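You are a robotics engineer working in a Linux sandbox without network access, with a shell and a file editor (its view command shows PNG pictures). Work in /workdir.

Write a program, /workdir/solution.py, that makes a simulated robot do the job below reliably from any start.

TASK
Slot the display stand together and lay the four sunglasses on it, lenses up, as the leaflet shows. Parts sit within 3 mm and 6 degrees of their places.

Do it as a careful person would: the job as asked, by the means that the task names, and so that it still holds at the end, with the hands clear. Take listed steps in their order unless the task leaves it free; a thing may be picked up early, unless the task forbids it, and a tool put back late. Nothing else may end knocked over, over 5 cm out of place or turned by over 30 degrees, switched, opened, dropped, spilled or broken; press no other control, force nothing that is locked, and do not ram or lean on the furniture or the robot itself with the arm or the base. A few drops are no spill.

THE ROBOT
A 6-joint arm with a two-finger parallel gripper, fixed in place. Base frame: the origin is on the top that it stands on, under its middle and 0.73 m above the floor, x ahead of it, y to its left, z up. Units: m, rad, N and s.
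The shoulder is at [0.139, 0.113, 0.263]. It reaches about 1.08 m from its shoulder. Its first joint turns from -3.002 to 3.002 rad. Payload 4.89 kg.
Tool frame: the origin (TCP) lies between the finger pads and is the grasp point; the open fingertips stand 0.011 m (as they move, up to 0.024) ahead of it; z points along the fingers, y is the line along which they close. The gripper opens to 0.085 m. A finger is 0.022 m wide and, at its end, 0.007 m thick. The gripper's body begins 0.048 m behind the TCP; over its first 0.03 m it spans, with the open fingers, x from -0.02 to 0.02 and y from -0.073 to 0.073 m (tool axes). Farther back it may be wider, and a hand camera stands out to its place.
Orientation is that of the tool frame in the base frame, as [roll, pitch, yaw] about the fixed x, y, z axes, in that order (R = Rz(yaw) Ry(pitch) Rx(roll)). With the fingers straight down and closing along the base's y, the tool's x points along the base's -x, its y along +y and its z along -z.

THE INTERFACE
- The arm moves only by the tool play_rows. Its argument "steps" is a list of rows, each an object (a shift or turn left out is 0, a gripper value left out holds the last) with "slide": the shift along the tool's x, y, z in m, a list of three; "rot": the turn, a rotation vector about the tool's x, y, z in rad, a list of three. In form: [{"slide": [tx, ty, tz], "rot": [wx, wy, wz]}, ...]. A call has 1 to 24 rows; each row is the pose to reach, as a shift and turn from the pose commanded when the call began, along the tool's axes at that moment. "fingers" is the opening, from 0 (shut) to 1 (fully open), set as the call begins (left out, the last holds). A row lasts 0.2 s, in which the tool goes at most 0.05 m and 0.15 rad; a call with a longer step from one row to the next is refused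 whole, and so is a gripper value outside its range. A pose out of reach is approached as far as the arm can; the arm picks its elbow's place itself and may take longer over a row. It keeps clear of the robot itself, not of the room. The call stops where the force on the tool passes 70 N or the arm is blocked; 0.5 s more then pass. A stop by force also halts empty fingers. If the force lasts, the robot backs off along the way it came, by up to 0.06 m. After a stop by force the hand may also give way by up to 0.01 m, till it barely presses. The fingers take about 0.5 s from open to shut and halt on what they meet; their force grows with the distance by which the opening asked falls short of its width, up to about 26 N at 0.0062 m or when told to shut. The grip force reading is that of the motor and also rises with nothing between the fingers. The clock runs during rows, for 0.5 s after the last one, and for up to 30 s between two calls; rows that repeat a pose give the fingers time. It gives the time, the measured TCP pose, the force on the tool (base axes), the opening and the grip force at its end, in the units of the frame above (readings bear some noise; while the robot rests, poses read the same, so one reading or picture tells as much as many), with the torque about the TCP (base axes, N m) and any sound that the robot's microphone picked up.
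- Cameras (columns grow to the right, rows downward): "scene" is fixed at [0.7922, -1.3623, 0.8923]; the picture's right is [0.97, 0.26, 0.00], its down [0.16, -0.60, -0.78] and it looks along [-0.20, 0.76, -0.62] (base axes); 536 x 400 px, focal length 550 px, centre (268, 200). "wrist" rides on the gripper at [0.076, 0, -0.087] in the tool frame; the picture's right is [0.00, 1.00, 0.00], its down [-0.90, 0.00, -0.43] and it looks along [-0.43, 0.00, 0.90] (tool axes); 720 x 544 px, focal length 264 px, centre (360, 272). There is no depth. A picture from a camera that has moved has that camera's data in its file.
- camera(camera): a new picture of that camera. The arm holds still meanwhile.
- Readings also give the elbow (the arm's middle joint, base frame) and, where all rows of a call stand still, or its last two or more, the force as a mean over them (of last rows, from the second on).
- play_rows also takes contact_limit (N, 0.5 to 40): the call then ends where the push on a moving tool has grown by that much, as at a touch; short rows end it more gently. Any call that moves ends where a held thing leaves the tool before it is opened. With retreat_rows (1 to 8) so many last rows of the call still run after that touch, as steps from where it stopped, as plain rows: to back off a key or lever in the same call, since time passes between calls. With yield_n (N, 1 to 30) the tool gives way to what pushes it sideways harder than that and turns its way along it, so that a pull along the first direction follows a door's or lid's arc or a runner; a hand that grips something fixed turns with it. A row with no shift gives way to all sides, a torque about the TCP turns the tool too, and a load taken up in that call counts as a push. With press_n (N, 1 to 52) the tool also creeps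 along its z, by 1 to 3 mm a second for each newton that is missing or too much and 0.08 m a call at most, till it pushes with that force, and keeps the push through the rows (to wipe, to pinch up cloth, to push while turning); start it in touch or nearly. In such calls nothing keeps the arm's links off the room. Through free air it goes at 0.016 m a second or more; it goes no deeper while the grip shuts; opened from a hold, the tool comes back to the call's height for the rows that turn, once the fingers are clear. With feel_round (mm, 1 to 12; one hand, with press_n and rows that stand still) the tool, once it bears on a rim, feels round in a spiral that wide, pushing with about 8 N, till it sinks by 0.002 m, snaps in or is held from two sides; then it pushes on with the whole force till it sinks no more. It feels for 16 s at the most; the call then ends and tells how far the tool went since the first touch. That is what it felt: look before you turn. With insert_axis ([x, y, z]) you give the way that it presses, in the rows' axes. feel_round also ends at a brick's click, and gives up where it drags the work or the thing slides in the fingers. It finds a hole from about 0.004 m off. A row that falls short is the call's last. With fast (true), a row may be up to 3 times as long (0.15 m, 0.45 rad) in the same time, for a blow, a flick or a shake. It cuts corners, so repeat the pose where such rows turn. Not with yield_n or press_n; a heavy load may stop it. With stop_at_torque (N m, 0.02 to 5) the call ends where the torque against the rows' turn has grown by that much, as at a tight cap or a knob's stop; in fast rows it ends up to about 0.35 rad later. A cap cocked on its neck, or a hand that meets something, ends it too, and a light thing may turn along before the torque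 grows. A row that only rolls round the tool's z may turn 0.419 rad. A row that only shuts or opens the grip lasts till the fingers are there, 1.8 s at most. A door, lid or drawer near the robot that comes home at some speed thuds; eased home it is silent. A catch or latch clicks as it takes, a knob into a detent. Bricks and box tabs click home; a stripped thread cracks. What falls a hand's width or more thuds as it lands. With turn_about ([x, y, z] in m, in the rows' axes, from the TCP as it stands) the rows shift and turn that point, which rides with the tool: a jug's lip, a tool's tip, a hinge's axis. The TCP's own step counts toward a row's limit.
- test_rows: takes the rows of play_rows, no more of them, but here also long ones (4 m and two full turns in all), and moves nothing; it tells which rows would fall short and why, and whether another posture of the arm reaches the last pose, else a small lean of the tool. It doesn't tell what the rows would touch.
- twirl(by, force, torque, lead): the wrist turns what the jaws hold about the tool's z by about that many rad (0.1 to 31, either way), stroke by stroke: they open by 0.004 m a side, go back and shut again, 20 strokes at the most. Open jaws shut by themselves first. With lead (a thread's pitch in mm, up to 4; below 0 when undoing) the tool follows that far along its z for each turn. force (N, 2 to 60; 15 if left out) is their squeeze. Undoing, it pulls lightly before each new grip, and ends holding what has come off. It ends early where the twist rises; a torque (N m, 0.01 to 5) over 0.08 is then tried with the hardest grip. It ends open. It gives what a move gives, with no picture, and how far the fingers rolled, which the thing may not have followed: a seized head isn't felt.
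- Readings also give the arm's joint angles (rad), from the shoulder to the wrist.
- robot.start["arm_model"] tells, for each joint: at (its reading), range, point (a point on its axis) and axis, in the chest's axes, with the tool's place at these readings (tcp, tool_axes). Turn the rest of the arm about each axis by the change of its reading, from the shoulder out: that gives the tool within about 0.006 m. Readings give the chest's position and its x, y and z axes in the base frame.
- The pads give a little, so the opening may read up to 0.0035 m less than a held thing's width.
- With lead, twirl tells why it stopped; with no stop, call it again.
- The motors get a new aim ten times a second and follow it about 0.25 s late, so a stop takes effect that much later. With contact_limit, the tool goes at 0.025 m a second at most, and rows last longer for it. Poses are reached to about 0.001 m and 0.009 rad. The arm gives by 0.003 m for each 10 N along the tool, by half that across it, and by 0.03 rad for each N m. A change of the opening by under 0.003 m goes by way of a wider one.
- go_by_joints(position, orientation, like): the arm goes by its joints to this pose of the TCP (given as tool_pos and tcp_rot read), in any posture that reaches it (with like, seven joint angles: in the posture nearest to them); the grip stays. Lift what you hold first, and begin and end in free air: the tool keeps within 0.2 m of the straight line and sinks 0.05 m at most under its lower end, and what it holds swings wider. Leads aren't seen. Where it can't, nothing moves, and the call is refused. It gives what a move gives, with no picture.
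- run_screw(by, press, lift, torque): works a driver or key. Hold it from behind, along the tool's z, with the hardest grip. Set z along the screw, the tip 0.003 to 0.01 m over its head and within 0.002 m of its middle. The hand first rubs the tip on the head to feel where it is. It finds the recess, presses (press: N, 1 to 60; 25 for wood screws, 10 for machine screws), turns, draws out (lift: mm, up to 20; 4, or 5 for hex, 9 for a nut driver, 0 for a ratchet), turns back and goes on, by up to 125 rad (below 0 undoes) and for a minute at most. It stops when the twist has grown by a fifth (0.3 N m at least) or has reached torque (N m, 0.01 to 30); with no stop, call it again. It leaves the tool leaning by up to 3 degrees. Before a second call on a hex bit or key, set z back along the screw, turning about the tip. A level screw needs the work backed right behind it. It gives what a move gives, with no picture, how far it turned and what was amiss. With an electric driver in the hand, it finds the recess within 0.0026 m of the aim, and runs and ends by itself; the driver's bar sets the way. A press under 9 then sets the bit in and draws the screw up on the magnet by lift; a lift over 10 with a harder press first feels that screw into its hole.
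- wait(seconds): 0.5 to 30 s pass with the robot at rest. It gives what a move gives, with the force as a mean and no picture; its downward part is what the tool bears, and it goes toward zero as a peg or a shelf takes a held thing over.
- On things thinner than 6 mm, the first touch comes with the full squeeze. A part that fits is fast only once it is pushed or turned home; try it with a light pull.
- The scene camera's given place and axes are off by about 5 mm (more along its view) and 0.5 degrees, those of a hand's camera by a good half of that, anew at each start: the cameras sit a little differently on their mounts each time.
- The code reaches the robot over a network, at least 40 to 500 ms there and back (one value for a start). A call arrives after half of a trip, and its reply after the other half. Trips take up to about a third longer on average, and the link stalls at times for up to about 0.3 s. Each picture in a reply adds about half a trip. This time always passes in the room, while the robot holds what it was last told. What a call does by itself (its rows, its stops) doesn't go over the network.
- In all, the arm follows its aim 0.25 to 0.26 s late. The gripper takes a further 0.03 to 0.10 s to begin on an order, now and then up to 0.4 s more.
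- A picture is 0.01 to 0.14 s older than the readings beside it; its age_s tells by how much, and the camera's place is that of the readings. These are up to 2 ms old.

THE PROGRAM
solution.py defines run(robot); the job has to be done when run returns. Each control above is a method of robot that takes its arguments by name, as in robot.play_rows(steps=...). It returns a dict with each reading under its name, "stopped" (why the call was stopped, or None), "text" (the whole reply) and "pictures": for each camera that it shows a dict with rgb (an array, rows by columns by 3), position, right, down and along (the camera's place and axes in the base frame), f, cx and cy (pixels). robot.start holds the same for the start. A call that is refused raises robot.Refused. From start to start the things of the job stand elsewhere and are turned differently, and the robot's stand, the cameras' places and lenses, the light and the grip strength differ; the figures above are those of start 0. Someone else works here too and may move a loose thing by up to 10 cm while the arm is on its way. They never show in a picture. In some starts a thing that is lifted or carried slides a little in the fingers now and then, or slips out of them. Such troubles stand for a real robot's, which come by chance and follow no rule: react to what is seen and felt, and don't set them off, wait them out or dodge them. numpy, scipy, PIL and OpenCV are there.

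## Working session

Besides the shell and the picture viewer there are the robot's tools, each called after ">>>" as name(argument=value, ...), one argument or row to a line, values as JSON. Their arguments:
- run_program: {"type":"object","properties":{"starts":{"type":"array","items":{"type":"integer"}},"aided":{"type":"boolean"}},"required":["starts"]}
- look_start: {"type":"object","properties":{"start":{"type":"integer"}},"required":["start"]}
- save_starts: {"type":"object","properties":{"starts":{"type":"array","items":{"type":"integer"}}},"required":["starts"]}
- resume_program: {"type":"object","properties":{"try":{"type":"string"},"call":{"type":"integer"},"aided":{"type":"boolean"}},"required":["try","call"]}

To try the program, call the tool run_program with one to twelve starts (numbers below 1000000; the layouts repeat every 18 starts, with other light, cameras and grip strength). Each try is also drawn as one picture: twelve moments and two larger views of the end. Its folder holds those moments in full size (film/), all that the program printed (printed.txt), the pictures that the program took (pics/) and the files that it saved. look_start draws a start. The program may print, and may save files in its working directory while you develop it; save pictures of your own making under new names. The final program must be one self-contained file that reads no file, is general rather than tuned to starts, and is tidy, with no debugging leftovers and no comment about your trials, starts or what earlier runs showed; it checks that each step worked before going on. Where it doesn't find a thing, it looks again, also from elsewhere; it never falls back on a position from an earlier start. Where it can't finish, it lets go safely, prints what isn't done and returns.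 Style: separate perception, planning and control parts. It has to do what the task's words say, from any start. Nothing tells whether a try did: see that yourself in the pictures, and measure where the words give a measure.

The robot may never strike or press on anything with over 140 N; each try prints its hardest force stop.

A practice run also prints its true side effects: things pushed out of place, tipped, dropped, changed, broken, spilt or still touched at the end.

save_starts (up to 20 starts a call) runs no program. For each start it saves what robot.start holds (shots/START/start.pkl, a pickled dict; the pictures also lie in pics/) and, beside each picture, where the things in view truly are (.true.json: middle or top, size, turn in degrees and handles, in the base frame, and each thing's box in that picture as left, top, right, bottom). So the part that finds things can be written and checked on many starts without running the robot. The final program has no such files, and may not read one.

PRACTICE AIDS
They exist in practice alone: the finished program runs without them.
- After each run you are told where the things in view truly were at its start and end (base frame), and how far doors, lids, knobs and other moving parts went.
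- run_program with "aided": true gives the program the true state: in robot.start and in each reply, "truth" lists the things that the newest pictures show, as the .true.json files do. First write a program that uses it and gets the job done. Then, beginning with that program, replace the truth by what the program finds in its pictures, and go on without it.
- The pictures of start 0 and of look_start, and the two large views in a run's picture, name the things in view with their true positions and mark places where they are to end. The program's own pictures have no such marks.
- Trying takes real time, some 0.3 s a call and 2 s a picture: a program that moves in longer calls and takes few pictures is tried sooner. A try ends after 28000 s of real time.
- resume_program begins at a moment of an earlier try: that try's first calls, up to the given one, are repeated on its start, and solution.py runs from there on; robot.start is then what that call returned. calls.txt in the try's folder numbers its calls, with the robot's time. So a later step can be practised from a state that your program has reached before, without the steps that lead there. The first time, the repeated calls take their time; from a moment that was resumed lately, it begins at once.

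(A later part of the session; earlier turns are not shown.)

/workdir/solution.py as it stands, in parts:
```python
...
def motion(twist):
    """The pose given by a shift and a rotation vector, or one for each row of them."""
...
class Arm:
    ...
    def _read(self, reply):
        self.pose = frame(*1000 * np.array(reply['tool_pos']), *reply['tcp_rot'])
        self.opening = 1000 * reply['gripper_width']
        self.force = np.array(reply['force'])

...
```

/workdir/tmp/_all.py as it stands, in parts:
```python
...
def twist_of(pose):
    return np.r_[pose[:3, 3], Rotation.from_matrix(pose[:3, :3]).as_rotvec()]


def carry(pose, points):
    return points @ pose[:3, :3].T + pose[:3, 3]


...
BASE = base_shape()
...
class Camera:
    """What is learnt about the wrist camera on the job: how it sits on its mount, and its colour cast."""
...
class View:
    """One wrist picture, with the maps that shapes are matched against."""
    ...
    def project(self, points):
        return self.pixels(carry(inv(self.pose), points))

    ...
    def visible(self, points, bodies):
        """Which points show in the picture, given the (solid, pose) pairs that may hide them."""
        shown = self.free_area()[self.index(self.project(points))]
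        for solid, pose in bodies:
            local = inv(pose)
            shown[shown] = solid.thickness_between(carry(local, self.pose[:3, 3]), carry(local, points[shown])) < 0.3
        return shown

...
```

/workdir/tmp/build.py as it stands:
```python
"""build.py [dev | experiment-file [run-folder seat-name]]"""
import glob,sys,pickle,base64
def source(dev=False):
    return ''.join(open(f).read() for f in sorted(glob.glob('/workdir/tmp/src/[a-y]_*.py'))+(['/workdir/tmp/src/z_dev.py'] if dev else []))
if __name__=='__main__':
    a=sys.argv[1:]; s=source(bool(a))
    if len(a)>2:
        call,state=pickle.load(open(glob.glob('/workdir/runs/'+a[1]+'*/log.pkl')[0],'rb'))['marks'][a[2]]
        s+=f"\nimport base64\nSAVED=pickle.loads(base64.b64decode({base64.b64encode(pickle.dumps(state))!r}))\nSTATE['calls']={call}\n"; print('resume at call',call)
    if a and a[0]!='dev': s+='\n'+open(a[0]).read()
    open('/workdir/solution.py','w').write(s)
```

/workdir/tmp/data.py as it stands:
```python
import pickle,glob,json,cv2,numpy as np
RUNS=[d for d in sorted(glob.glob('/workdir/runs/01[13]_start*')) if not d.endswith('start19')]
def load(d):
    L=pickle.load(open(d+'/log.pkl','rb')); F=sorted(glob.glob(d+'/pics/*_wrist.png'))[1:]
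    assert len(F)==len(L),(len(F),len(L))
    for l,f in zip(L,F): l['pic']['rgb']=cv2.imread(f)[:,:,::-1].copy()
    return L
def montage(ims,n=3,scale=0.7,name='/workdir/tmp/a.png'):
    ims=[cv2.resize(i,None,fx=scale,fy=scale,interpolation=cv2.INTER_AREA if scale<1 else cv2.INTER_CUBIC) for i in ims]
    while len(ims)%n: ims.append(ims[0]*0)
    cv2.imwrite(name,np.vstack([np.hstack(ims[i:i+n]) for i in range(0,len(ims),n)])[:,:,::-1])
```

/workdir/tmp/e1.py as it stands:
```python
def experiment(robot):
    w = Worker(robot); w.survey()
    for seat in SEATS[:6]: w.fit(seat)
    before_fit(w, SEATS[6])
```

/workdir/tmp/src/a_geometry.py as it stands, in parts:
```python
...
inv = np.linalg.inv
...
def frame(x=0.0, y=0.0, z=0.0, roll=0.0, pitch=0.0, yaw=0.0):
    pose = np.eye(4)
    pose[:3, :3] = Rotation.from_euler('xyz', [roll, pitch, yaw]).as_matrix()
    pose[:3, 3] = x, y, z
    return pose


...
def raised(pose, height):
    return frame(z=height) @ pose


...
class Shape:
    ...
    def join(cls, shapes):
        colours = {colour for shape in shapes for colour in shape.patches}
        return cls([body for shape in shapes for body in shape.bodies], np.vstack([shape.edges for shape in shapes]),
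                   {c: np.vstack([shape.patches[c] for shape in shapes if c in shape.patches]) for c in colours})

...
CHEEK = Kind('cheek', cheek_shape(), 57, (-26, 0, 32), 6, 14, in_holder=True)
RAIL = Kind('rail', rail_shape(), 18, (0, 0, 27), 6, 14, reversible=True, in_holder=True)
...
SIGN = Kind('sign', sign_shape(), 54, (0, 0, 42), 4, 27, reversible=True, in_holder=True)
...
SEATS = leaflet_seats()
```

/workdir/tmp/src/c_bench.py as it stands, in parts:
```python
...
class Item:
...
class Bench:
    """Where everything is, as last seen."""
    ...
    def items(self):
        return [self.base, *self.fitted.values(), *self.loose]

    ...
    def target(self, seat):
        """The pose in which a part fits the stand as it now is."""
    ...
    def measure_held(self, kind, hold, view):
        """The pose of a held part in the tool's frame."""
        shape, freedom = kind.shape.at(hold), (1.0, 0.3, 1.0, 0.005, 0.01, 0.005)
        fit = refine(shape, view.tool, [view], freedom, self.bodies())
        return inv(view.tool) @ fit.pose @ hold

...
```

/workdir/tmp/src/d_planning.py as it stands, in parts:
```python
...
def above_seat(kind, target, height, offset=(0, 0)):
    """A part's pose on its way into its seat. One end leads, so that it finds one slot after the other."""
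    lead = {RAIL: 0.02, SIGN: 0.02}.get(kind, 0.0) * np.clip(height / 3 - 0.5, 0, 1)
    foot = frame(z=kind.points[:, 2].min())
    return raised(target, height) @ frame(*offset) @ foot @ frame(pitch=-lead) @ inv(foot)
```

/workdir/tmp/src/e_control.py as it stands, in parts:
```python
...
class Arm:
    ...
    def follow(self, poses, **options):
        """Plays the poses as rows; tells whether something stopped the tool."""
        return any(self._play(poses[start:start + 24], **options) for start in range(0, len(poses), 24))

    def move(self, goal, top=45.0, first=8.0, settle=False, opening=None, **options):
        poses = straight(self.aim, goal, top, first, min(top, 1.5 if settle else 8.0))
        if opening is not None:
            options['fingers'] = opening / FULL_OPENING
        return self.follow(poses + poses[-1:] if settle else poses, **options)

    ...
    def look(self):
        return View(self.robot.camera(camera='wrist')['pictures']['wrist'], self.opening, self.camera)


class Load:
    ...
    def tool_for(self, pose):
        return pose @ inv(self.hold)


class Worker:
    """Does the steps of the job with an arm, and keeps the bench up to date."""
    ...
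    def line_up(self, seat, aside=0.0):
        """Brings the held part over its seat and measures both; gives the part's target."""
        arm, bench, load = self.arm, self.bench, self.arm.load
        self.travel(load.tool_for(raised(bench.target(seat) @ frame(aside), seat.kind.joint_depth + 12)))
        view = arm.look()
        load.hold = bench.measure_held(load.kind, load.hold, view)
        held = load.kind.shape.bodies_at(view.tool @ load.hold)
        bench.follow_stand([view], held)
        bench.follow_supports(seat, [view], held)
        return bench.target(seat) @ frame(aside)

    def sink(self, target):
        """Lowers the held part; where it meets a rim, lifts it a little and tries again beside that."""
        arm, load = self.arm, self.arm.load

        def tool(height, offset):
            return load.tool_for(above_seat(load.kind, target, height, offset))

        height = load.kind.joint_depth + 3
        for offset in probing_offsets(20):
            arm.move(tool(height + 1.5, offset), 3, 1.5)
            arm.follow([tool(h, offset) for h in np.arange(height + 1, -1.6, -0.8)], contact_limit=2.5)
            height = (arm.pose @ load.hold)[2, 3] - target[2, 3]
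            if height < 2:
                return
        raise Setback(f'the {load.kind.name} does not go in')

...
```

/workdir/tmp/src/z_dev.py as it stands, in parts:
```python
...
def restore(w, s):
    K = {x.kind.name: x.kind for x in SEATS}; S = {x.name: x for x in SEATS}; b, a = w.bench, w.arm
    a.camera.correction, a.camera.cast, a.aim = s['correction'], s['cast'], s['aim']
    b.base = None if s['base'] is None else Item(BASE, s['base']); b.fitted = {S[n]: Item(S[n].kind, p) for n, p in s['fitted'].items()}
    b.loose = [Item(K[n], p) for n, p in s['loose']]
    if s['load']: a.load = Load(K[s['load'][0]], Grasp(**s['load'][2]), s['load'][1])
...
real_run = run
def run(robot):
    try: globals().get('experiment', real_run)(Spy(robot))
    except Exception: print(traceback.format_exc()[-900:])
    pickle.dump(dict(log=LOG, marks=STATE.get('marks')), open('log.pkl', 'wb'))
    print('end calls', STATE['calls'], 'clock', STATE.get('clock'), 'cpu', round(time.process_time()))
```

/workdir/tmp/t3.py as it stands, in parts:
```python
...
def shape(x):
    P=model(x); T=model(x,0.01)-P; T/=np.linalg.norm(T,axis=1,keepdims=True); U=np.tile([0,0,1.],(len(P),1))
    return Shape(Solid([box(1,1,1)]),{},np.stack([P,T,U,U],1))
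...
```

```bash
cd /workdir/tmp; cat > env.py <<'E'
import sys,time,pickle,glob,json,cv2,numpy as np; sys.path.insert(0,'/workdir/tmp')
import build
from data import montage
open('/workdir/tmp/_all.py','w').write(build.source())
from _all import *
np.set_printoptions(precision=2,suppress=True,linewidth=170)
KINDS={x.kind.name:x.kind for x in SEATS}; SEAT={x.name:x for x in SEATS}
def p6(T): t=twist_of(T); return np.r_[t[:3],t[3:]*1000]
def fs(f): return f'{f.support:.2f}*{f.tint:.2f}/{f.visible}'
def rundir(n): return glob.glob(f'/workdir/runs/{n}*')[0]
def logof(n):
    d=rundir(n); L=pickle.load(open(d+'/log.pkl','rb'))['log']; F=sorted(f for f in glob.glob(d+'/pics/*.png') if not f.split('/')[-1].startswith('000_'))[-len(L):]
    for l,f in zip(L,F): l['file']=f
    return {l['call']:l for l in L}
def scene_of(l):
    s=l['state']; cam=Camera(); cam.correction,cam.cast=s['correction'],s['cast']; b=Bench()
    b.base=None if s['base'] is None else Item(BASE,s['base']); b.fitted={SEAT[n]:Item(SEAT[n].kind,p) for n,p in s['fitted'].items()}; b.loose=[Item(KINDS[n],p) for n,p in s['loose']]
    v=View(dict(l['pic'],rgb=cv2.imread(l['file'])[:,:,::-1].copy()),s['opening'],cam)
    return v,b,(s['load'] and (KINDS[s['load'][0]],s['load'][1]))
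def draw(view,items,scale=2):
    im=cv2.resize(view.image.astype(np.uint8),None,fx=scale,fy=scale,interpolation=cv2.INTER_CUBIC)
    bodies=[b for i in items for b in i.bodies]
    for i in items:
        P=carry(i.pose,i.kind.shape.edges[:,0]); ok=view.visible(P,bodies)
        for q in view.project(P[ok]): cv2.circle(im,tuple(int(v) for v in (q+0.5)*scale*8-4),6,(255,0,255),-1,cv2.LINE_AA,3)
    return im
def overlay(l,scale=2):
    v,b,h=scene_of(l); return draw(v,(b.items() if b.base else [])+([Item(h[0],v.tool@h[1])] if h else []),scale)
E
cat > ov.py <<'E'
from env import *
L=logof(sys.argv[1]); calls=[int(a) for a in sys.argv[2:]]
if not calls: print(list(L)); sys.exit()
n=len(calls); montage([overlay(L[abs(c)]) if c>0 else cv2.resize(scene_of(L[-c])[0].image.astype(np.uint8),None,fx=2,fy=2) for c in calls],min(n,2 if n<5 else 3),1.0 if n==1 else 0.5 if n<5 else 0.36)
E
python3 ov.py 015; python3 ov.py 015 17 24;  ls ../runs/015_start36/pics | tail -4; grep -n "search" ../runs/015_start36/printed.txt | tail -1
```

```text
[3, 6, 8, 10, 12, 14, 16, 24]
020_wrist.json
020_wrist.png
030_wrist.json
030_wrist.png
14:    search 0.89*0.99/180 0.71*0.99/178 0.73*0.93/186 [-0.3 -0.3  0.1 -3.1 -0.5 -0.1]Traceback (most recent call last):
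  File "/workdir/tmp/ov.py", line 4, in <module>
    n=len(calls); montage([overlay(L[abs(c)]) if c>0 else cv2.resize(scene_of(L[-c])[0].image.astype(np.uint8),None,fx=2,fy=2) for c in calls],min(n,2 if n<5 else 3),1.0 if n==1 else 0.5 if n<5 else 0.36)
                                   ~^^^^^^^^
KeyError: 17
```

```bash
cd /workdir/tmp; python3 ov.py 015 16 24; sed -n 14,34p ../runs/015_start36/calls.txt | tr '\n' ';'; ls ../runs/015_start36/pics/*.png | xargs -n1 basename | tr '\n' ' '
```

```text
14 30.5 s camera;15 48.7 s play_rows;16 48.7 s camera;17 50.0 s play_rows;18 52.8 s play_rows;19 53.9 s play_rows;20 55.5 s play_rows;21 56.3 s play_rows;22 59.1 s play_rows;23 60.4 s play_rows;24 60.5 s camera;25 62.1 s play_rows;26 64.8 s play_rows;27 65.7 s play_rows;28 67.2 s play_rows;29 68.2 s play_rows;30 70.3 s play_rows;31 71.2 s play_rows;32 72.5 s play_rows;33 73.5 s play_rows;34 74.8 s play_rows;000_scene.png 000_wrist.png 003_wrist.png 007_wrist.png 010_wrist.png 012_wrist.png 015_wrist.png 017_wrist.png 020_wrist.png 030_wrist.png 
```

View /workdir/tmp/a.png

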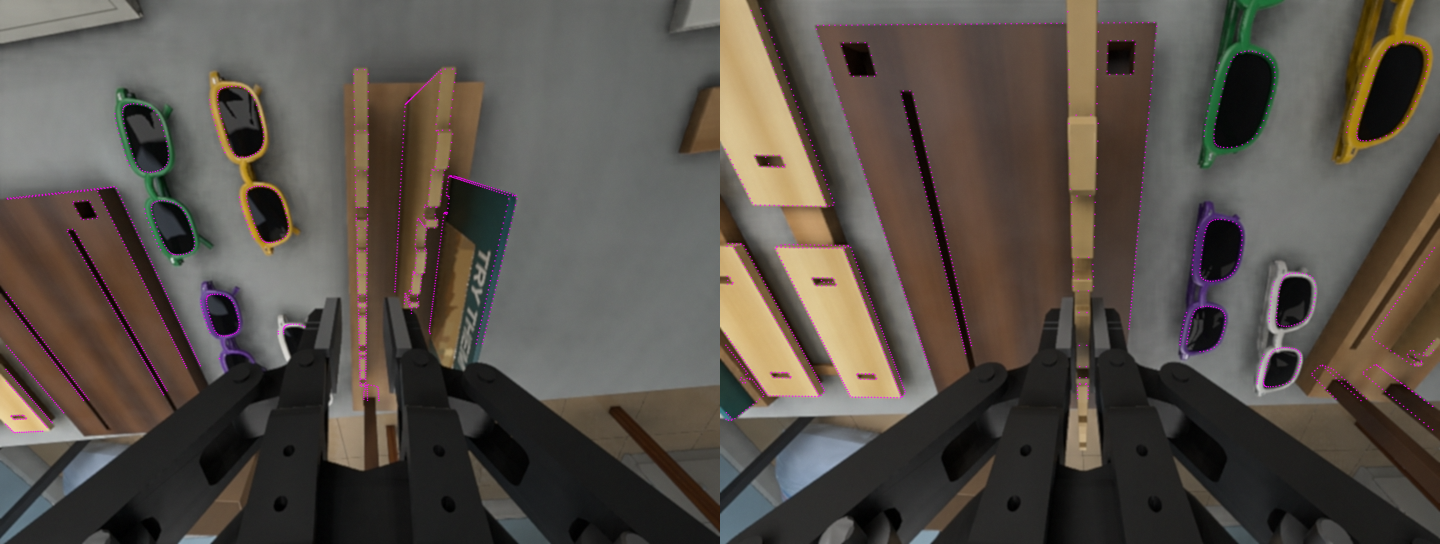

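```bash
cd /workdir/tmp
python3 - <<'E'
s=open('build.py').read()
s=s.replace("""        call,state=pickle.load(open(glob.glob('/workdir/runs/'+a[1]+'*/log.pkl')[0],'rb'))['marks'][a[2]]
""","""        D=pickle.load(open(glob.glob('/workdir/runs/'+a[1]+'*/log.pkl')[0],'rb'))
        call,state=[(l['call'],l['state']) for l in D['log'] if l['call']==int(a[2])][0] if a[2].isdigit() else D['marks'][a[2]]
""")
open('build.py','w').write(s)
E
cat > e2.py <<'E'
def experiment(robot):
    w = Worker(robot); restore(w, SAVED); arm = w.arm; load = arm.load
    T = w.bench.target(SEATS[0]) @ frame(0, -20)
    back = frame(-128, 0, -53)
    def tool(h): return load.tool_for(raised(T @ back, h) @ frame(pitch=-0.06) @ inv(back))
    def corner(): return (arm.pose @ load.hold @ back)[2, 3] - 18
    arm.move(tool(18), 5, settle=True)
    for limit, step in ((0.6, 0.4), (1.0, 0.4), (1.0, 0.8), (1.5, 0.4), (1.5, 0.8), (2.5, 0.8), (4, 0.8)):
        out = []
        for k in range(4):
            h = corner() + 14 if k or limit > 0.7 else 14
            arm.move(tool(min(h, 14) + 2.5), 3, 1.5)
            s = arm.follow([tool(x) for x in np.arange(min(h, 14) + 2, min(h, 14) - 6, -step)], contact_limit=limit)
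            out.append(f"{int(s)} z {corner():.1f} F {arm.force[2]:.1f} T {STATE['reply']['ft_torque'][1]:.2f}")
        print(limit, step, ' | '.join(out))
    print(STATE['reply']['stopped'])
    arm.move(raised(arm.aim, 10)); arm.look()
E
python3 build.py e2.py 015 24
```

```text
resume at call 24
```

>>> resume_program(
  try="015_start36",
  call=24,
)

```text
start 36: the program ran to its end; ended at 147 s after 59 calls; force stops 0; side effects: stand cheek0 is still touched; picture: runs/016_start36/film.png
truly, at the start (base frame, m): stand base middle [0.474, -0.379, 0.009], turned 88.0 degrees; stepped cheek middle [0.426, -0.081, 0.057], turned 83.0 degrees; forked post middle [0.598, -0.095, 0.075], turned 83.0 degrees; stepped cheek middle [0.43, -0.045, 0.057], turned 83.0 degrees; forked post middle [0.605, -0.039, 0.075], turned 83.0 degrees; mirror sign middle [0.453, -0.01, 0.054], turned 173.0 degrees; front rail middle [0.533, -0.707, 0.018], turned 180.0 degrees; shelf board middle [0.518, -0.61, 0.015], turned 177.0 degrees; white sunglasses middle [0.542, -0.157, 0.013], turned -176.0 degrees; front rail middle [0.361, -0.705, 0.018], turned 180.0 degrees; shelf board middle [0.333, -0.6, 0.015], turned 177.0 degrees; green sunglasses middle [0.335, -0.231, 0.013], turned 175.0 degrees; front rail middle [0.534, -0.671, 0.018], turned 180.0 degrees; shelf board middle [0.523, -0.531, 0.015], turned 177.0 degrees; purple sunglasses middle [0.495, -0.228, 0.013], turned 178.0 degrees; front rail middle [0.362, -0.669, 0.018], turned 180.0 degrees
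truly, at the end (base frame, m): stand base middle [0.474, -0.379, 0.009], turned 88.0 degrees; stepped cheek middle [0.482, -0.349, 0.082], turned 88.0 degrees; forked post middle [0.598, -0.095, 0.075], turned 83.0 degrees; stepped cheek middle [0.43, -0.045, 0.057], turned 83.0 degrees; forked post middle [0.605, -0.039, 0.075], turned 83.0 degrees; mirror sign middle [0.453, -0.01, 0.054], turned 173.0 degrees; front rail middle [0.533, -0.707, 0.018], turned 180.0 degrees; shelf board middle [0.518, -0.61, 0.015], turned 177.0 degrees; white sunglasses middle [0.542, -0.157, 0.013], turned -176.0 degrees; front rail middle [0.361, -0.705, 0.018], turned 180.0 degrees; shelf board middle [0.333, -0.6, 0.015], turned 177.0 degrees; green sunglasses middle [0.335, -0.231, 0.013], turned 175.0 degrees; front rail middle [0.534, -0.671, 0.018], turned 180.0 degrees; shelf board middle [0.523, -0.531, 0.015], turned 177.0 degrees; purple sunglasses middle [0.495, -0.228, 0.013], turned 178.0 degrees; front rail middle [0.362, -0.669, 0.018], turned 180.0 degrees
0.6 0.4 1 z -0.1 F -0.3 T 0.01 | 1 z -0.2 F -0.1 T 0.01 | 1 z -0.4 F -0.3 T 0.06 | 1 z -0.5 F 0.4 T 0.02
1.0 0.4 1 z -0.7 F 1.0 T 0.04 | 1 z -0.7 F 0.0 T 0.00 | 1 z -0.9 F -0.5 T 0.02 | 1 z -0.7 F -0.6 T 0.01
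1.0 0.8 1 z -0.9 F 0.0 T 0.03 | 1 z -1.1 F 0.3 T 0.02 | 1 z -1.2 F -0.5 T 0.06 | 1 z -1.1 F 0.0 T 0.04
1.5 0.4 1 z -1.3 F 0.2 T 0.02 | 1 z -1.5 F 0.3 T 0.02 | 1 z -1.4 F -1.1 T -0.01 | 1 z -1.7 F 0.1 T 0.04
1.5 0.8 1 z -1.9 F -0.4 T 0.03 | 1 z -2.1 F -0.1 T 0.05 | 1 z -1.9 F 0.3 T 0.04 | 1 z -2.2 F 0.0 T 0.08
2.5 0.8 1 z -2.2 F -1.0 T 0.06 | 1 z -2.2 F 0.4 T 0.06 | 1 z -2.4 F -0.1 T 0.07 | 1 z -2.6 F -0.1 T 0.02
4 0.8 1 z -2.7 F -0.6 T 0.00 | 1 z -3.7 F 0.1 T 0.05 | 1 z -4.3 F -0.2 T 0.09 | 1 z -4.7 F -0.2 T 0.04
stopped in row 8: the force on the tool changed by as much as was asked; the commanded pose now lies on the row's line, as far along as the tool got
end calls 83 clock 146.9 cpu 1
```

```bash
cd /workdir/tmp
python3 - <<'E'
s=open('src/e_control.py').read()
s=s.replace("contact_limit=2.5)\n            height","contact_limit=1.0)\n            height")
s=s.replace("        load.hold = bench.measure_held(load.kind, load.hold, view)\n","        bench.measure_held(load.kind, load.hold, view)\n")
open('src/e_control.py','w').write(s)
s=open('src/d_planning.py').read()
s=s.replace("{RAIL: 0.02, SIGN: 0.02}","{CHEEK: 0.02, RAIL: 0.02, SIGN: 0.02}")
open('src/d_planning.py','w').write(s)
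s=open('src/z_dev.py').read()
s=s.replace("    except Exception: print(traceback.format_exc()[-900:])","    except Setback as e: print('SETBACK', e)\n    except Exception: print(traceback.format_exc()[-900:])")
s=s.replace("def run(robot):\n    try","""import builtins
OUT = []
def print(*a): OUT.append(' '.join(str(x) for x in a))
def run(robot):
    try""")
s=s.replace("    print('end calls', STATE['calls'], 'clock', STATE.get('clock'), 'cpu', round(time.process_time()))","""    print('end calls', STATE['calls'], 'clock', STATE.get('clock'), 'cpu', round(time.process_time()))
    open('trace.txt', 'w').write('\\n'.join(OUT) + '\\n'); builtins.print('\\n'.join(OUT[-2:]))""")
open('src/z_dev.py','w').write(s)
E
python3 build.py e1.py
```

```text
(no output)
```

>>> run_program(
  starts=[36],
  aided=true,
)

```text
start 36: the program ran to its end; ended at 108 s after 64 calls; force stops 0; side effects: stand cheek0 is still touched; picture: runs/017_start36/film.png
truly, at the start (base frame, m): stand base middle [0.474, -0.379, 0.009], turned 88.0 degrees; stepped cheek middle [0.426, -0.081, 0.057], turned 83.0 degrees; forked post middle [0.598, -0.095, 0.075], turned 83.0 degrees; stepped cheek middle [0.43, -0.045, 0.057], turned 83.0 degrees; forked post middle [0.605, -0.039, 0.075], turned 83.0 degrees; mirror sign middle [0.453, -0.01, 0.054], turned 173.0 degrees; front rail middle [0.533, -0.707, 0.018], turned 180.0 degrees; shelf board middle [0.518, -0.61, 0.015], turned 177.0 degrees; white sunglasses middle [0.542, -0.157, 0.013], turned -176.0 degrees; front rail middle [0.361, -0.705, 0.018], turned 180.0 degrees; shelf board middle [0.333, -0.6, 0.015], turned 177.0 degrees; green sunglasses middle [0.335, -0.231, 0.013], turned 175.0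 degrees; front rail middle [0.534, -0.671, 0.018], turned 180.0 degrees; shelf board middle [0.523, -0.531, 0.015], turned 177.0 degrees; purple sunglasses middle [0.495, -0.228, 0.013], turned 178.0 degrees; front rail middle [0.362, -0.669, 0.018], turned 180.0 degrees
truly, at the end (base frame, m): stand base middle [0.474, -0.379, 0.009], turned 88.0 degrees; stepped cheek middle [0.485, -0.327, 0.072], turned 88.0 degrees; forked post middle [0.598, -0.095, 0.075], turned 83.0 degrees; stepped cheek middle [0.43, -0.045, 0.057], turned 83.0 degrees; forked post middle [0.605, -0.039, 0.075], turned 83.0 degrees; mirror sign middle [0.453, -0.01, 0.054], turned 173.0 degrees; front rail middle [0.533, -0.707, 0.018], turned 180.0 degrees; shelf board middle [0.518, -0.61, 0.015], turned 177.0 degrees; white sunglasses middle [0.542, -0.157, 0.013], turned -176.0 degrees; front rail middle [0.361, -0.705, 0.018], turned 180.0 degrees; shelf board middle [0.333, -0.6, 0.015], turned 177.0 degrees; green sunglasses middle [0.335, -0.231, 0.013], turned 175.0 degrees; front rail middle [0.534, -0.671, 0.018], turned 180.0 degrees; shelf board middle [0.523, -0.531, 0.015], turned 177.0 degrees; purple sunglasses middle [0.495, -0.228, 0.013], turned 178.0 degrees; front rail middle [0.362, -0.669, 0.018], turned 180.0 degrees
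SETBACK the cheek does not go in
end calls 64 clock 108.2 cpu 18
```

```bash
cd /workdir; tail -n +13 runs/017*/trace.txt | cut -c1-150
```

```text
== first cheek call 14 clock 30.2 cpu 17
    search 0.89*0.99/180 0.75*0.95/184 0.55*0.74/276 [-0.3 -0.4  0.1 -2.4 -0.1 -0.3]
    fingers 0 5.9 [-0.2  0.3 -0.4]
    refine 0.90*0.98/66 [-0.5 -0.1 -0.2 -0.3 -9.6 -0.9]
    refine 0.98*0.98/361 [-0.2 -0.2  0.  -0.   0.  -0.2]
    peck 26 1 [ -1.2  -0.4  16.5  -1.6 -21.1  -3.6] [ 0.5 -0.2 -0.6] [-3. -2.  2.]
    peck 28 1 [ -0.8   0.1  16.2  -1.6 -21.1  -3.6] [ 0.5  0.6 -0.7] [0. 1. 1.]
    peck 30 1 [ -0.5  -0.   15.8  -1.6 -21.1  -3.6] [-0.5 -0.2  0.3] [ 1. -3.  1.]
    peck 32 1 [  1.3   0.5  13.2  -1.5 -21.1   5.4] [ 0.6  0.1 -1.4] [ 0. -2. -5.]
    peck 34 1 [ -0.3  -0.2  15.2   0.4 -21.1   3.5] [-0.6  0.3 -0.9] [ 5. -1. -5.]
    peck 36 1 [  1.2  -1.   16.3  -1.5 -21.1   5.4] [ 0.   0.2 -0.7] [ 1.  4. -1.]
    peck 38 1 [ -0.5   0.2  15.2  -1.6 -20.1  -3.6] [ 1.2  0.4 -0.5] [-2.  2. -1.]
    peck 40 1 [ -0.6  -1.5  15.9  -0.6 -20.1  -3.5] [ 1.2  0.  -0.8] [1. 2. 1.]
    peck 42 1 [  0.9   0.1  15.1  -1.6 -20.1  -3.6] [ 0.5  0.4 -1.2] [0. 1. 3.]
    peck 44 1 [ -1.8   0.   15.7  -1.6 -19.1  -3.6] [-0.5  0.   0.1] [-4.  6. -2.]
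    peck 46 1 [  0.8  -1.3  15.8   3.6 -21.1   3.5] [-0.7 -0.4  0.4] [2. 3. 2.]
    peck 48 1 [ -0.6   2.2  15.6   3.6 -21.1   3.5] [ 0.2 -0.9 -0.4] [-3.  1. -3.]
    peck 50 1 [  0.3   0.8  14.8   3.6 -21.1   3.5] [ 0.4 -0.6 -0.6] [ 2.  1. -2.]
    peck 52 1 [  1.4   0.   13.1   3.6 -21.1   1.5] [ 0.6 -0.1 -0.6] [ 4.  3. -2.]
    peck 54 1 [  0.6   0.6  13.7   3.6 -23.1   3.5] [ 0.6  0.  -1.6] [ 0. -4.  4.]
    peck 56 1 [ -1.   -1.2  14.9  -3.6 -12.1   2.4] [-0.4  0.2 -0.3] [4. 1. 1.]
    peck 58 1 [  0.9   0.2  15.5  -5.6 -19.1  -5.6] [ 0.8 -0.2 -0.8] [-2.  1.  3.]
    peck 60 1 [ -0.9   0.1  16.2   3.6 -23.1   1.5] [ 0.   0.1 -0.6] [-1.  1.  2.]
    peck 62 1 [  1.6  -0.2  15.4   3.6 -21.1   1.5] [ 0.7 -0.1 -0.6] [ 1.  2. -4.]
    peck 64 1 [  0.2   2.2  15.8   3.6 -21.1   1.5] [-0.1 -0.3 -0.5] [1. 2. 1.]
SETBACK the cheek does not go in
end calls 64 clock 108.2 cpu 18
```

```bash
cd /workdir; grep -v "^exact\|^grip" runs/009_start0/printed.txt | cut -c1-250 | head -40; grep -n "feel_round\|press_n" runs/009_start0/solution.py | cut -c1-220; cat runs/010_start0/printed.txt | cut -c1-160 | head -30
```

```text
  up [ 456.6 -429.   110.3] err [-0.32 -0.51  0.3 ] [-1.52  2.05  1.21] [-0.3, -0.2, -0.1] [0.02, 0.02, 0.01] 0.0058  []
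feel 0 0 start [ 0.68 -0.21 17.8 ] [-1.52  2.05  1.21] end [-2.22  1.29 -0.9 ] [  5.5   -2.25 -19.79] t 18.5
    [ 454.7 -427.2   87.1] err [0. 0. 0.] [0. 0. 0.] [4.6, 0.6, 5.0] [0.08, 0.03, 0.38] 0.0066  ['the tool went since the first touch: [-0.0027, 0.0013, -0.0014]']
  up [ 454.  -426.6  106.3] err [-0.7  0.6 -3.7] [ 0. -0.  9.] [-0.2, 0.1, -0.9] [0.0, 0.03, 0.02] 0.006  []
feel 1.5 0 start [-0.32  0.59 15.4 ] [-3.69 -2.88  6.2 ] end [-1.32  3.99 -1.3 ] [-24.32   7.89  -0.71] t 7.8
    [ 455.6 -424.5   86.7] err [0. 0. 0.] [0. 0. 0.] [0.4, 0.1, 0.8] [0.03, 0.0, 0.0] 0.006 stopped in row 2: it sank and bears agai ['the tool went since the first touch: [-0.0012, 0.0035, -0.0143]', 'stopped in row 2: it sank and bears again, or is
  up [ 454.6 -424.3  110.7] err [-1.   0.2  0.7] [0. 0. 0.] [-0.3, 0.7, -0.5] [0.0, -0.02, 0.01] 0.006  []
feel 0 1.5 start [-0.62  1.19 17.6 ] [-3.59  0.13  0.21] end [0.18 1.29 4.2 ] [  7.44 -30.31  -4.66] t 3.8
    [ 457.1 -427.2   92.2] err [0. 0. 0.] [0. 0. 0.] [1.0, -0.4, 0.1] [0.03, 0.06, -0.02] 0.006 stopped in row 2: it sank and bears agai ['the tool went since the first touch: [0.0003, -0.0003, -0.008]', 'stopped in row 2: it sank and bears again, or
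  up [ 457.1 -427.1  110. ] err [0.  0.1 0. ] [-0.04 -1.    0.  ] [-0.6, 0.0, -1.1] [0.03, 0.01, 0.03] 0.006  []
feel -1 -1 start [-1.12 -0.81 18.7 ] [ 1.36 -6.06 -4.79] end [-0.72  2.39 -1.8 ] [-6.07 14.24 -2.75] t 8.9
    [ 456.2 -426.1   86.2] err [0. 0. 0.] [0. 0. 0.] [0.1, -0.2, 0.9] [-0.03, -0.12, -0.02] 0.006 stopped in row 2: it sank and bears agai ['the tool went since the first touch: [0.0001, 0.0037, -0.0157]', 'stopped in row 2: it sank and bears again, 
  up [ 455.  -426.4  109.4] err [-1.2 -0.3 -0.6] [0. 0. 0.] [-0.9, 0.3, -0.5] [0.0, 0.0, -0.01] 0.006  []
feel 0 0 start [ 0.18  0.49 17.4 ] [-1.52  2.06 -1.79] end [ 0.08  2.69 -2.1 ] [-6.59  0.25 -2.79] t 7.5
    [ 457.  -425.8   85.9] err [0. 0. 0.] [0. 0. 0.] [0.6, 1.1, 0.5] [0.02, 0.09, 0.09] 0.006 stopped in row 2: it sank and bears agai ['the tool went since the first touch: [-0.0008, 0.0027, -0.0142]', 'stopped in row 2: it sank and bears again, or 
  up [ 460.5 -328.6  108.9] err [ 0.   -0.05 -1.1 ] [ 3.48 -3.13 -2.79] [-0.1, 0.1, -1.4] [0.01, 0.01, 0.02] 0.0061  []
yield 0 1 start [ 0.2   2.25 17.5 ] [ 3.48 -3.13 -2.79] end [-0.8   1.65  4.5 ] [  6.79 -22.26  -0.71] t 3.2
    [ 459.7 -326.9   92.5] err [0. 0. 0.] [0. 0. 0.] [-0.7, -0.1, 0.5] [-0.02, 0.0, 0.01] 0.0061 stopped in row 13: the force on the tool []
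  up [ 459.1 -327.1  110. ] err [-0.6 -0.2  0. ] [-2.03 -0.93 -0.04] [-0.1, 0.8, 0.0] [-0.01, -0.02, 0.04] 0.0061  []
press 0 1 start [ 0.3   0.75 18.  ] [ 0.52 -2.02 -1.79] end [-0.7   1.35  4.1 ] [ 10.06 -14.38  -2.72] t 3.1
    [ 459.8 -327.2   92.1] err [0. 0. 0.] [0. 0. 0.] [0.5, -1.0, 4.6] [-0.04, 0.0, 0.01] 0.0061  []
  up [ 460.2 -326.8  107.2] err [ 0.4  0.4 -2.8] [4.07 1.84 0.05] [-0.7, -0.5, -0.8] [-0.04, 0.04, -0.01] 0.0061  []
press 1 0 start [ 1.7   0.55 16.6 ] [ 0.67  1.98 -2.79] end [ 3.5   0.15 12.6 ] [-1.25  9.05 -4.79] t 3.1
    [ 464.  -328.4  100.6] err [0. 0. 0.] [0. 0. 0.] [1.2, -0.5, 5.7] [-0.02, 0.12, -0.06] 0.0061  []
  up [ 464.1 -329.   108.6] err [ 0.1 -0.6 -1.4] [ 0.98 -5.04  0.99] [0.0, 0.7, -0.6] [0.01, -0.02, -0.02] 0.0061  []
plain 0 1 start [ 0.5   1.15 15.3 ] [ 3.45 -4.12  3.21] end [ 0.6   0.55 12.4 ] [ 1.45 -4.05  3.21] t 1.9
    [ 461.1 -328.   100.4] err [ 0.56 -0.45  0.  ] [ 1.45 -4.05  3.21] [0.8, -0.4, 2.9] [0.06, 0.28, -0.02] 0.0061 stopped in row 6: the force on the tool  []
  up [ 460.4 -328.8  110.4] err [-0.14 -1.25  0.4 ] [ 3.42 -5.12  3.22] [-0.9, 0.9, -1.1] [-0.01, 0.01, 0.03] 0.0061  []
plain 1 0 start [ 0.8   0.55 18.3 ] [ 3.45 -4.12  3.21] end [ 0.8   0.05 12.4 ] [ 3.45 -4.12  3.21] t 2.1
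    [ 461.3 -328.5  100.4] err [-0.2   0.09  0.  ] [ 3.45 -4.12  3.21] [-0.6, -0.6, 0.8] [-0.01, -0.3, 0.02] 0.0061 stopped in row 7: the force on the tool  []
  up [ 461.3 -328.2  110.2] err [-0.2   0.39  0.2 ] [ 3.42 -5.12  3.22] [0.5, -0.1, -1.3] [0.0, 0.01, 0.03] 0.0061  []
feel 0 0 start [-0.1   1.15 17.4 ] [ 3.45 -4.12  3.21] end [-0.9   3.65 -1.8 ] [-15.77  -4.42  -2.83] t 8.8
    [ 459.6 -324.9   86.2] err [0. 0. 0.] [0. 0. 0.] [-0.1, -0.1, 0.1] [0.01, -0.08, 0.02] 0.0061 stopped in row 2: it sank and bears agai ['the tool went since the first touch: [-0.0011, 0.0026, -0.0142]', 'stopped in row 2: it sank and bears again,
  up [ 479.3 -379.5  129.3] err [ 0.1  -0.25 -0.7 ] [-0.06 -1.59 -1.  ] [-1.0, -0.7, 0.7] [0.0, -0.04, 0.01] 0.0058  []
feel 0 0 start [ 0.3  -1.15 18.4 ] [-0.06 -1.59 -1.  ] end [-0.8  -2.55  6.7 ] [-4.94  1.77 -1.  ] t 4.1
    [ 478.4 -381.8  114.7] err [0. 0. 0.] [0. 0. 0.] [-0.1, 0.1, 0.3] [0.03, 0.0, -0.02] 0.0058 stopped in row 2: it sank and bears agai ['the tool went since the first touch: [-0.0012, -0.0008, -0.007]', 'stopped in row 2: it sank and bears again, o
  up [ 479.1 -380.4  130.1] err [0.7 1.4 0.1] [0. 0. 0.] [0.6, -0.4, -0.1] [-0.02, 0.01, 0.03] 0.0058  []
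feel 1.5 0 start [ 1.5   0.05 17.7 ] [-4.94  1.77 -1.  ] end [-0.5   0.25 -0.4 ] [-4.98  0.77 -1.  ] t 4.6
    [ 478.7 -379.   107.6] err [0. 0. 0.] [0. 0. 0.] [0.4, -1.3, 0.3] [-0.05, 0.01, 0.01] 0.0058 stopped in row 2: it sank and bears agai ['the tool went since the first touch: [-0.0017, 0.0005, -0.0139]', 'stopped in row 2: it sank and bears again, 
  up [ 478.  -378.8  130.2] err [-0.7  0.2  0.2] [0. 0. 0.] [-0.3, -0.4, -0.6] [0.0, -0.02, 0.03] 0.0058  []
50:            if mode=='feel': still(press_n=10,feel_round=3)
53:            if mode=='press': still(12,press_n=8,yield_n=1)
exact [0.2 0.1 0.2] [-1.39 -2.15 -0.41]
{} [0.  0.3 0. ] [0 0 0] -> [0.  0.  1.2] [0. 0. 0.] 1.1 None
{} [0.  0.3 0. ] [0 0 0] -> [-0.  -0.  -0.1] [0. 0. 0.] 1.1 None
{} [0.  0.3 0. ] [0 0 0] -> [-0.1  -0.01  0.  ] [0. 0. 0.] 1.1 None
{} [0.  0.3 0. ] [0 0 0] -> [ 0.16  1.42 -1.1 ] [0. 0. 0.] 1.1 None
{} [ 0.5 -0.7  0. ] [0 0 2] -> [0.  0.  0.1] [0. 0. 0.] 1.1 None
{} [ 0.5 -0.7  0. ] [0 0 2] -> [ 0.94 -1.41 -0.2 ] [-0. -0. -2.] 1.1 None
{} [ 0.5 -0.7  0. ] [0 0 2] -> [-0.01  0.1  -0.  ] [0.02 0.01 9.  ] 1.1 None
{} [0 0 6] [0 0 0] -> [-0.2   0.09  6.4 ] [0. 2. 2.] 1.9 None
{} [ 0  0 -6] [0 0 0] -> [ 0.72 -0.15 -6.3 ] [ 0. -2.  0.] 1.3 None
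{} [0 0 6] [0 0 0] -> [ 0.68 -0.73  4.9 ] [-0.  2. -0.] 1.9 None
{} [ 0  0 -6] [0 0 0] -> [-0.09 -0.12 -4.5 ] [ 0. -2.  0.] 1.3 None
{} [0 0 6] [0 0 0] -> [-0.88  1.03  5.9 ] [-0.  2. -2.] 1.9 None
{} [ 0.2  0.3 -6. ] [ 2  0 -3] -> [ 0.54 -0.46 -7.2 ] [ 0. -2.  2.] 1.3 None
{} [ 0  0 12] [0 0 0] -> [ 0.63 -0.02 13.3 ] [0. 0. 0.] 1.9 None
{} [  0   0 -12] [0 0 0] -> [ -0.7   -0.28 -12.4 ] [ -0.02  -0.02 -11.  ] 1.9 None
{} [0 0 0] [0 0 0] -> [0.  0.  0.2] [0. 0. 2.] 1.1 None
{'yield_n': 30} [0.  0.3 0. ] [0 0 0] -> [0. 0. 0.] [0. 0. 0.] 1.1 None
{'yield_n': 30} [0.  0.3 0. ] [0 0 0] -> [0. 0. 0.] [0. 0. 0.] 1.1 None
{'yield_n': 30} [0.  0.3 0. ] [0 0 0] -> [ 0.19  1.12 -0.1 ] [0. 0. 0.] 1.1 None
{'yield_n': 30} [0.  0.3 0. ] [0 0 0] -> [0. 0. 0.] [0. 0. 0.] 1.1 None
{'yield_n': 30} [ 0.5 -0.7  0. ] [0 0 2] -> [ 0.72 -1.13  0.  ] [-0. -0. -2.] 1.1 None
{'yield_n': 30} [ 0.5 -0.7  0. ] [0 0 2] -> [ 0.48 -0.76  0.1 ] [ 1.02  0.02 11.  ] 1.1 None
{'yield_n': 30} [ 0.5 -0.7  0. ] [0 0 2] -> [ 0.55 -0.55  0.1 ] [0. 0. 0.] 1.1 None
{'yield_n': 30} [0 0 6] [0 0 0] -> [-0.12  0.4   5.4 ] [0. 0. 0.] 1.9 None
{'yield_n': 30} [ 0  0 -6] [0 0 0] -> [ 0.09 -0.01 -6.2 ] [0. 0. 0.] 1.3 None
{'yield_n': 30} [0 0 6] [0 0 0] -> [-0.19 -0.    6.2 ] [0. 0. 0.] 1.8 None
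{'yield_n': 30} [ 0  0 -6] [0 0 0] -> [-0.21 -0.03 -5.6 ] [0. 0. 0.] 1.3 None
{'yield_n': 30} [0 0 6] [0 0 0] -> [-0.02  0.31  5.5 ] [0. 0. 0.] 1.9 None
{'yield_n': 30} [ 0.2  0.3 -6. ] [ 2  0 -3] -> [ 0.11 -0.31 -5.9 ] [0. 0. 0.] 1.3 None
```

```bash
cd /workdir/tmp; cat > e3.py <<'E'
def experiment(robot):
    w = Worker(robot); restore(w, SAVED); arm = w.arm; rng = np.random.default_rng(1)
    T0 = raised(arm.aim, 30); arm.move(T0, settle=True)
    def raw(poses, **k):
        steps = [twist_of(inv(arm.aim) @ p) for p in poses]
        o = robot.r.play_rows(steps=[{'slide': list(s[:3] / 1000), 'rot': list(s[3:])} for s in steps], **k); arm._read(o); arm.aim = poses[-1]
        if o['stopped']: print(o['stopped'])
        return p6(inv(arm.aim) @ arm.pose)
    for name, k, pre in (('plain', {}, (0, 0, -4, 0, 0, 0.03)), ('yield z', dict(yield_n=30), (0, 0, -4, 0, 0, 0)), ('yield yaw', dict(yield_n=30), (0, 0, -4, 0, 0, 0.03)),
                    ('yield all', dict(yield_n=30), (3, 3, -4, 0.025, 0.025, 0.025))):
        A, B, C = [], [], []
        for i in range(10):
            T = T0 @ motion(rng.normal(size=6) * (3, 3, 1, .01, .01, .01))
            A.append(raw([T @ motion(pre)] * 2 + [T] * 3, **k))
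            B.append(raw([T @ frame(z=z) for z in (1, 2, 3, 4, 5, 6)], contact_limit=2, **k))
            C.append(raw([arm.aim @ frame(z=z) for z in (3, 6, 6)], **k))
        for n, X in (('jump', A), ('slow', B), ('fast', C)): print(name, n, 'mean', np.mean(X, 0).round(2).tolist(), 'sd', np.std(X, 0).round(2).tolist())
E
python3 build.py e3.py 017 24; sed -i 's/builtins.print(.\\n..join(OUT\[-2:\]))/builtins.print("\\n".join(OUT[-14:]))/' ../solution.py
```

```text
resume at call 24
```

>>> resume_program(
  try="017_start36",
  call=24,
)

```text
start 36: the program ran to its end; ended at 240 s after 121 calls; force stops 0; side effects: stand cheek0 is still touched; picture: runs/018_start36/film.png
truly, at the start (base frame, m): stand base middle [0.474, -0.379, 0.009], turned 88.0 degrees; stepped cheek middle [0.426, -0.081, 0.057], turned 83.0 degrees; forked post middle [0.598, -0.095, 0.075], turned 83.0 degrees; stepped cheek middle [0.43, -0.045, 0.057], turned 83.0 degrees; forked post middle [0.605, -0.039, 0.075], turned 83.0 degrees; mirror sign middle [0.453, -0.01, 0.054], turned 173.0 degrees; front rail middle [0.533, -0.707, 0.018], turned 180.0 degrees; shelf board middle [0.518, -0.61, 0.015], turned 177.0 degrees; white sunglasses middle [0.542, -0.157, 0.013], turned -176.0 degrees; front rail middle [0.361, -0.705, 0.018], turned 180.0 degrees; shelf board middle [0.333, -0.6, 0.015], turned 177.0 degrees; green sunglasses middle [0.335, -0.231, 0.013], turned 175.0 degrees; front rail middle [0.534, -0.671, 0.018], turned 180.0 degrees; shelf board middle [0.523, -0.531, 0.015], turned 177.0 degrees; purple sunglasses middle [0.495, -0.228, 0.013], turned 178.0 degrees; front rail middle [0.362, -0.669, 0.018], turned 180.0 degrees
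truly, at the end (base frame, m): stand base middle [0.474, -0.379, 0.009], turned 88.0 degrees; stepped cheek middle [0.485, -0.329, 0.103], turned 89.0 degrees; forked post middle [0.598, -0.095, 0.075], turned 83.0 degrees; stepped cheek middle [0.43, -0.045, 0.057], turned 83.0 degrees; forked post middle [0.605, -0.039, 0.075], turned 83.0 degrees; mirror sign middle [0.453, -0.01, 0.054], turned 173.0 degrees; front rail middle [0.533, -0.707, 0.018], turned 180.0 degrees; shelf board middle [0.518, -0.61, 0.015], turned 177.0 degrees; white sunglasses middle [0.542, -0.157, 0.013], turned -176.0 degrees; front rail middle [0.361, -0.705, 0.018], turned 180.0 degrees; shelf board middle [0.333, -0.6, 0.015], turned 177.0 degrees; green sunglasses middle [0.335, -0.231, 0.013], turned 175.0 degrees; front rail middle [0.534, -0.671, 0.018], turned 180.0 degrees; shelf board middle [0.523, -0.531, 0.015], turned 177.0 degrees; purple sunglasses middle [0.495, -0.228, 0.013], turned 178.0 degrees; front rail middle [0.362, -0.669, 0.018], turned 180.0 degrees
plain jump mean [0.39, -0.14, 0.06, -0.8, -0.08, 0.91] sd [0.74, 0.91, 0.85, 1.8, 2.07, 1.38]
plain slow mean [0.52, -0.76, -0.02, -0.82, -0.28, 1.11] sd [0.53, 0.47, 0.52, 2.23, 2.07, 1.7]
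plain fast mean [0.45, -0.52, -0.22, -1.12, -0.28, 0.91] sd [0.44, 0.53, 0.64, 2.01, 1.61, 1.38]
yield z jump mean [-0.08, -0.57, -0.68, -2.37, 0.93, -0.23] sd [0.37, 0.24, 0.25, 2.08, 1.61, 2.68]
yield z slow mean [-0.05, -0.67, -0.59, -2.27, 0.73, -0.13] sd [0.25, 0.21, 0.26, 2.34, 1.38, 2.75]
yield z fast mean [-0.09, -0.6, -0.86, -2.27, 0.73, -0.13] sd [0.27, 0.24, 0.18, 2.34, 1.38, 2.75]
yield yaw jump mean [-0.03, -0.57, -0.74, -0.72, -0.79, 0.63] sd [0.24, 0.27, 0.18, 1.37, 1.97, 1.54]
yield yaw slow mean [-0.15, -0.67, -0.75, -0.72, -0.79, 0.73] sd [0.28, 0.21, 0.17, 1.37, 1.97, 1.66]
yield yaw fast mean [-0.13, -0.65, -0.66, -0.62, -0.79, 0.73] sd [0.17, 0.22, 0.35, 1.37, 1.97, 1.66]
yield all jump mean [-0.02, -0.61, -0.53, 1.32, 1.0, 0.72] sd [0.16, 0.35, 0.21, 2.08, 2.79, 2.42]
yield all slow mean [-0.0, -0.55, -0.68, 1.12, 1.0, 0.72] sd [0.16, 0.19, 0.2, 2.05, 2.79, 2.42]
yield all fast mean [-0.1, -0.69, -0.42, 1.32, 1.0, 0.72] sd [0.18, 0.31, 0.31, 2.41, 2.79, 2.42]
end calls 25 clock 60.8 cpu 1
```

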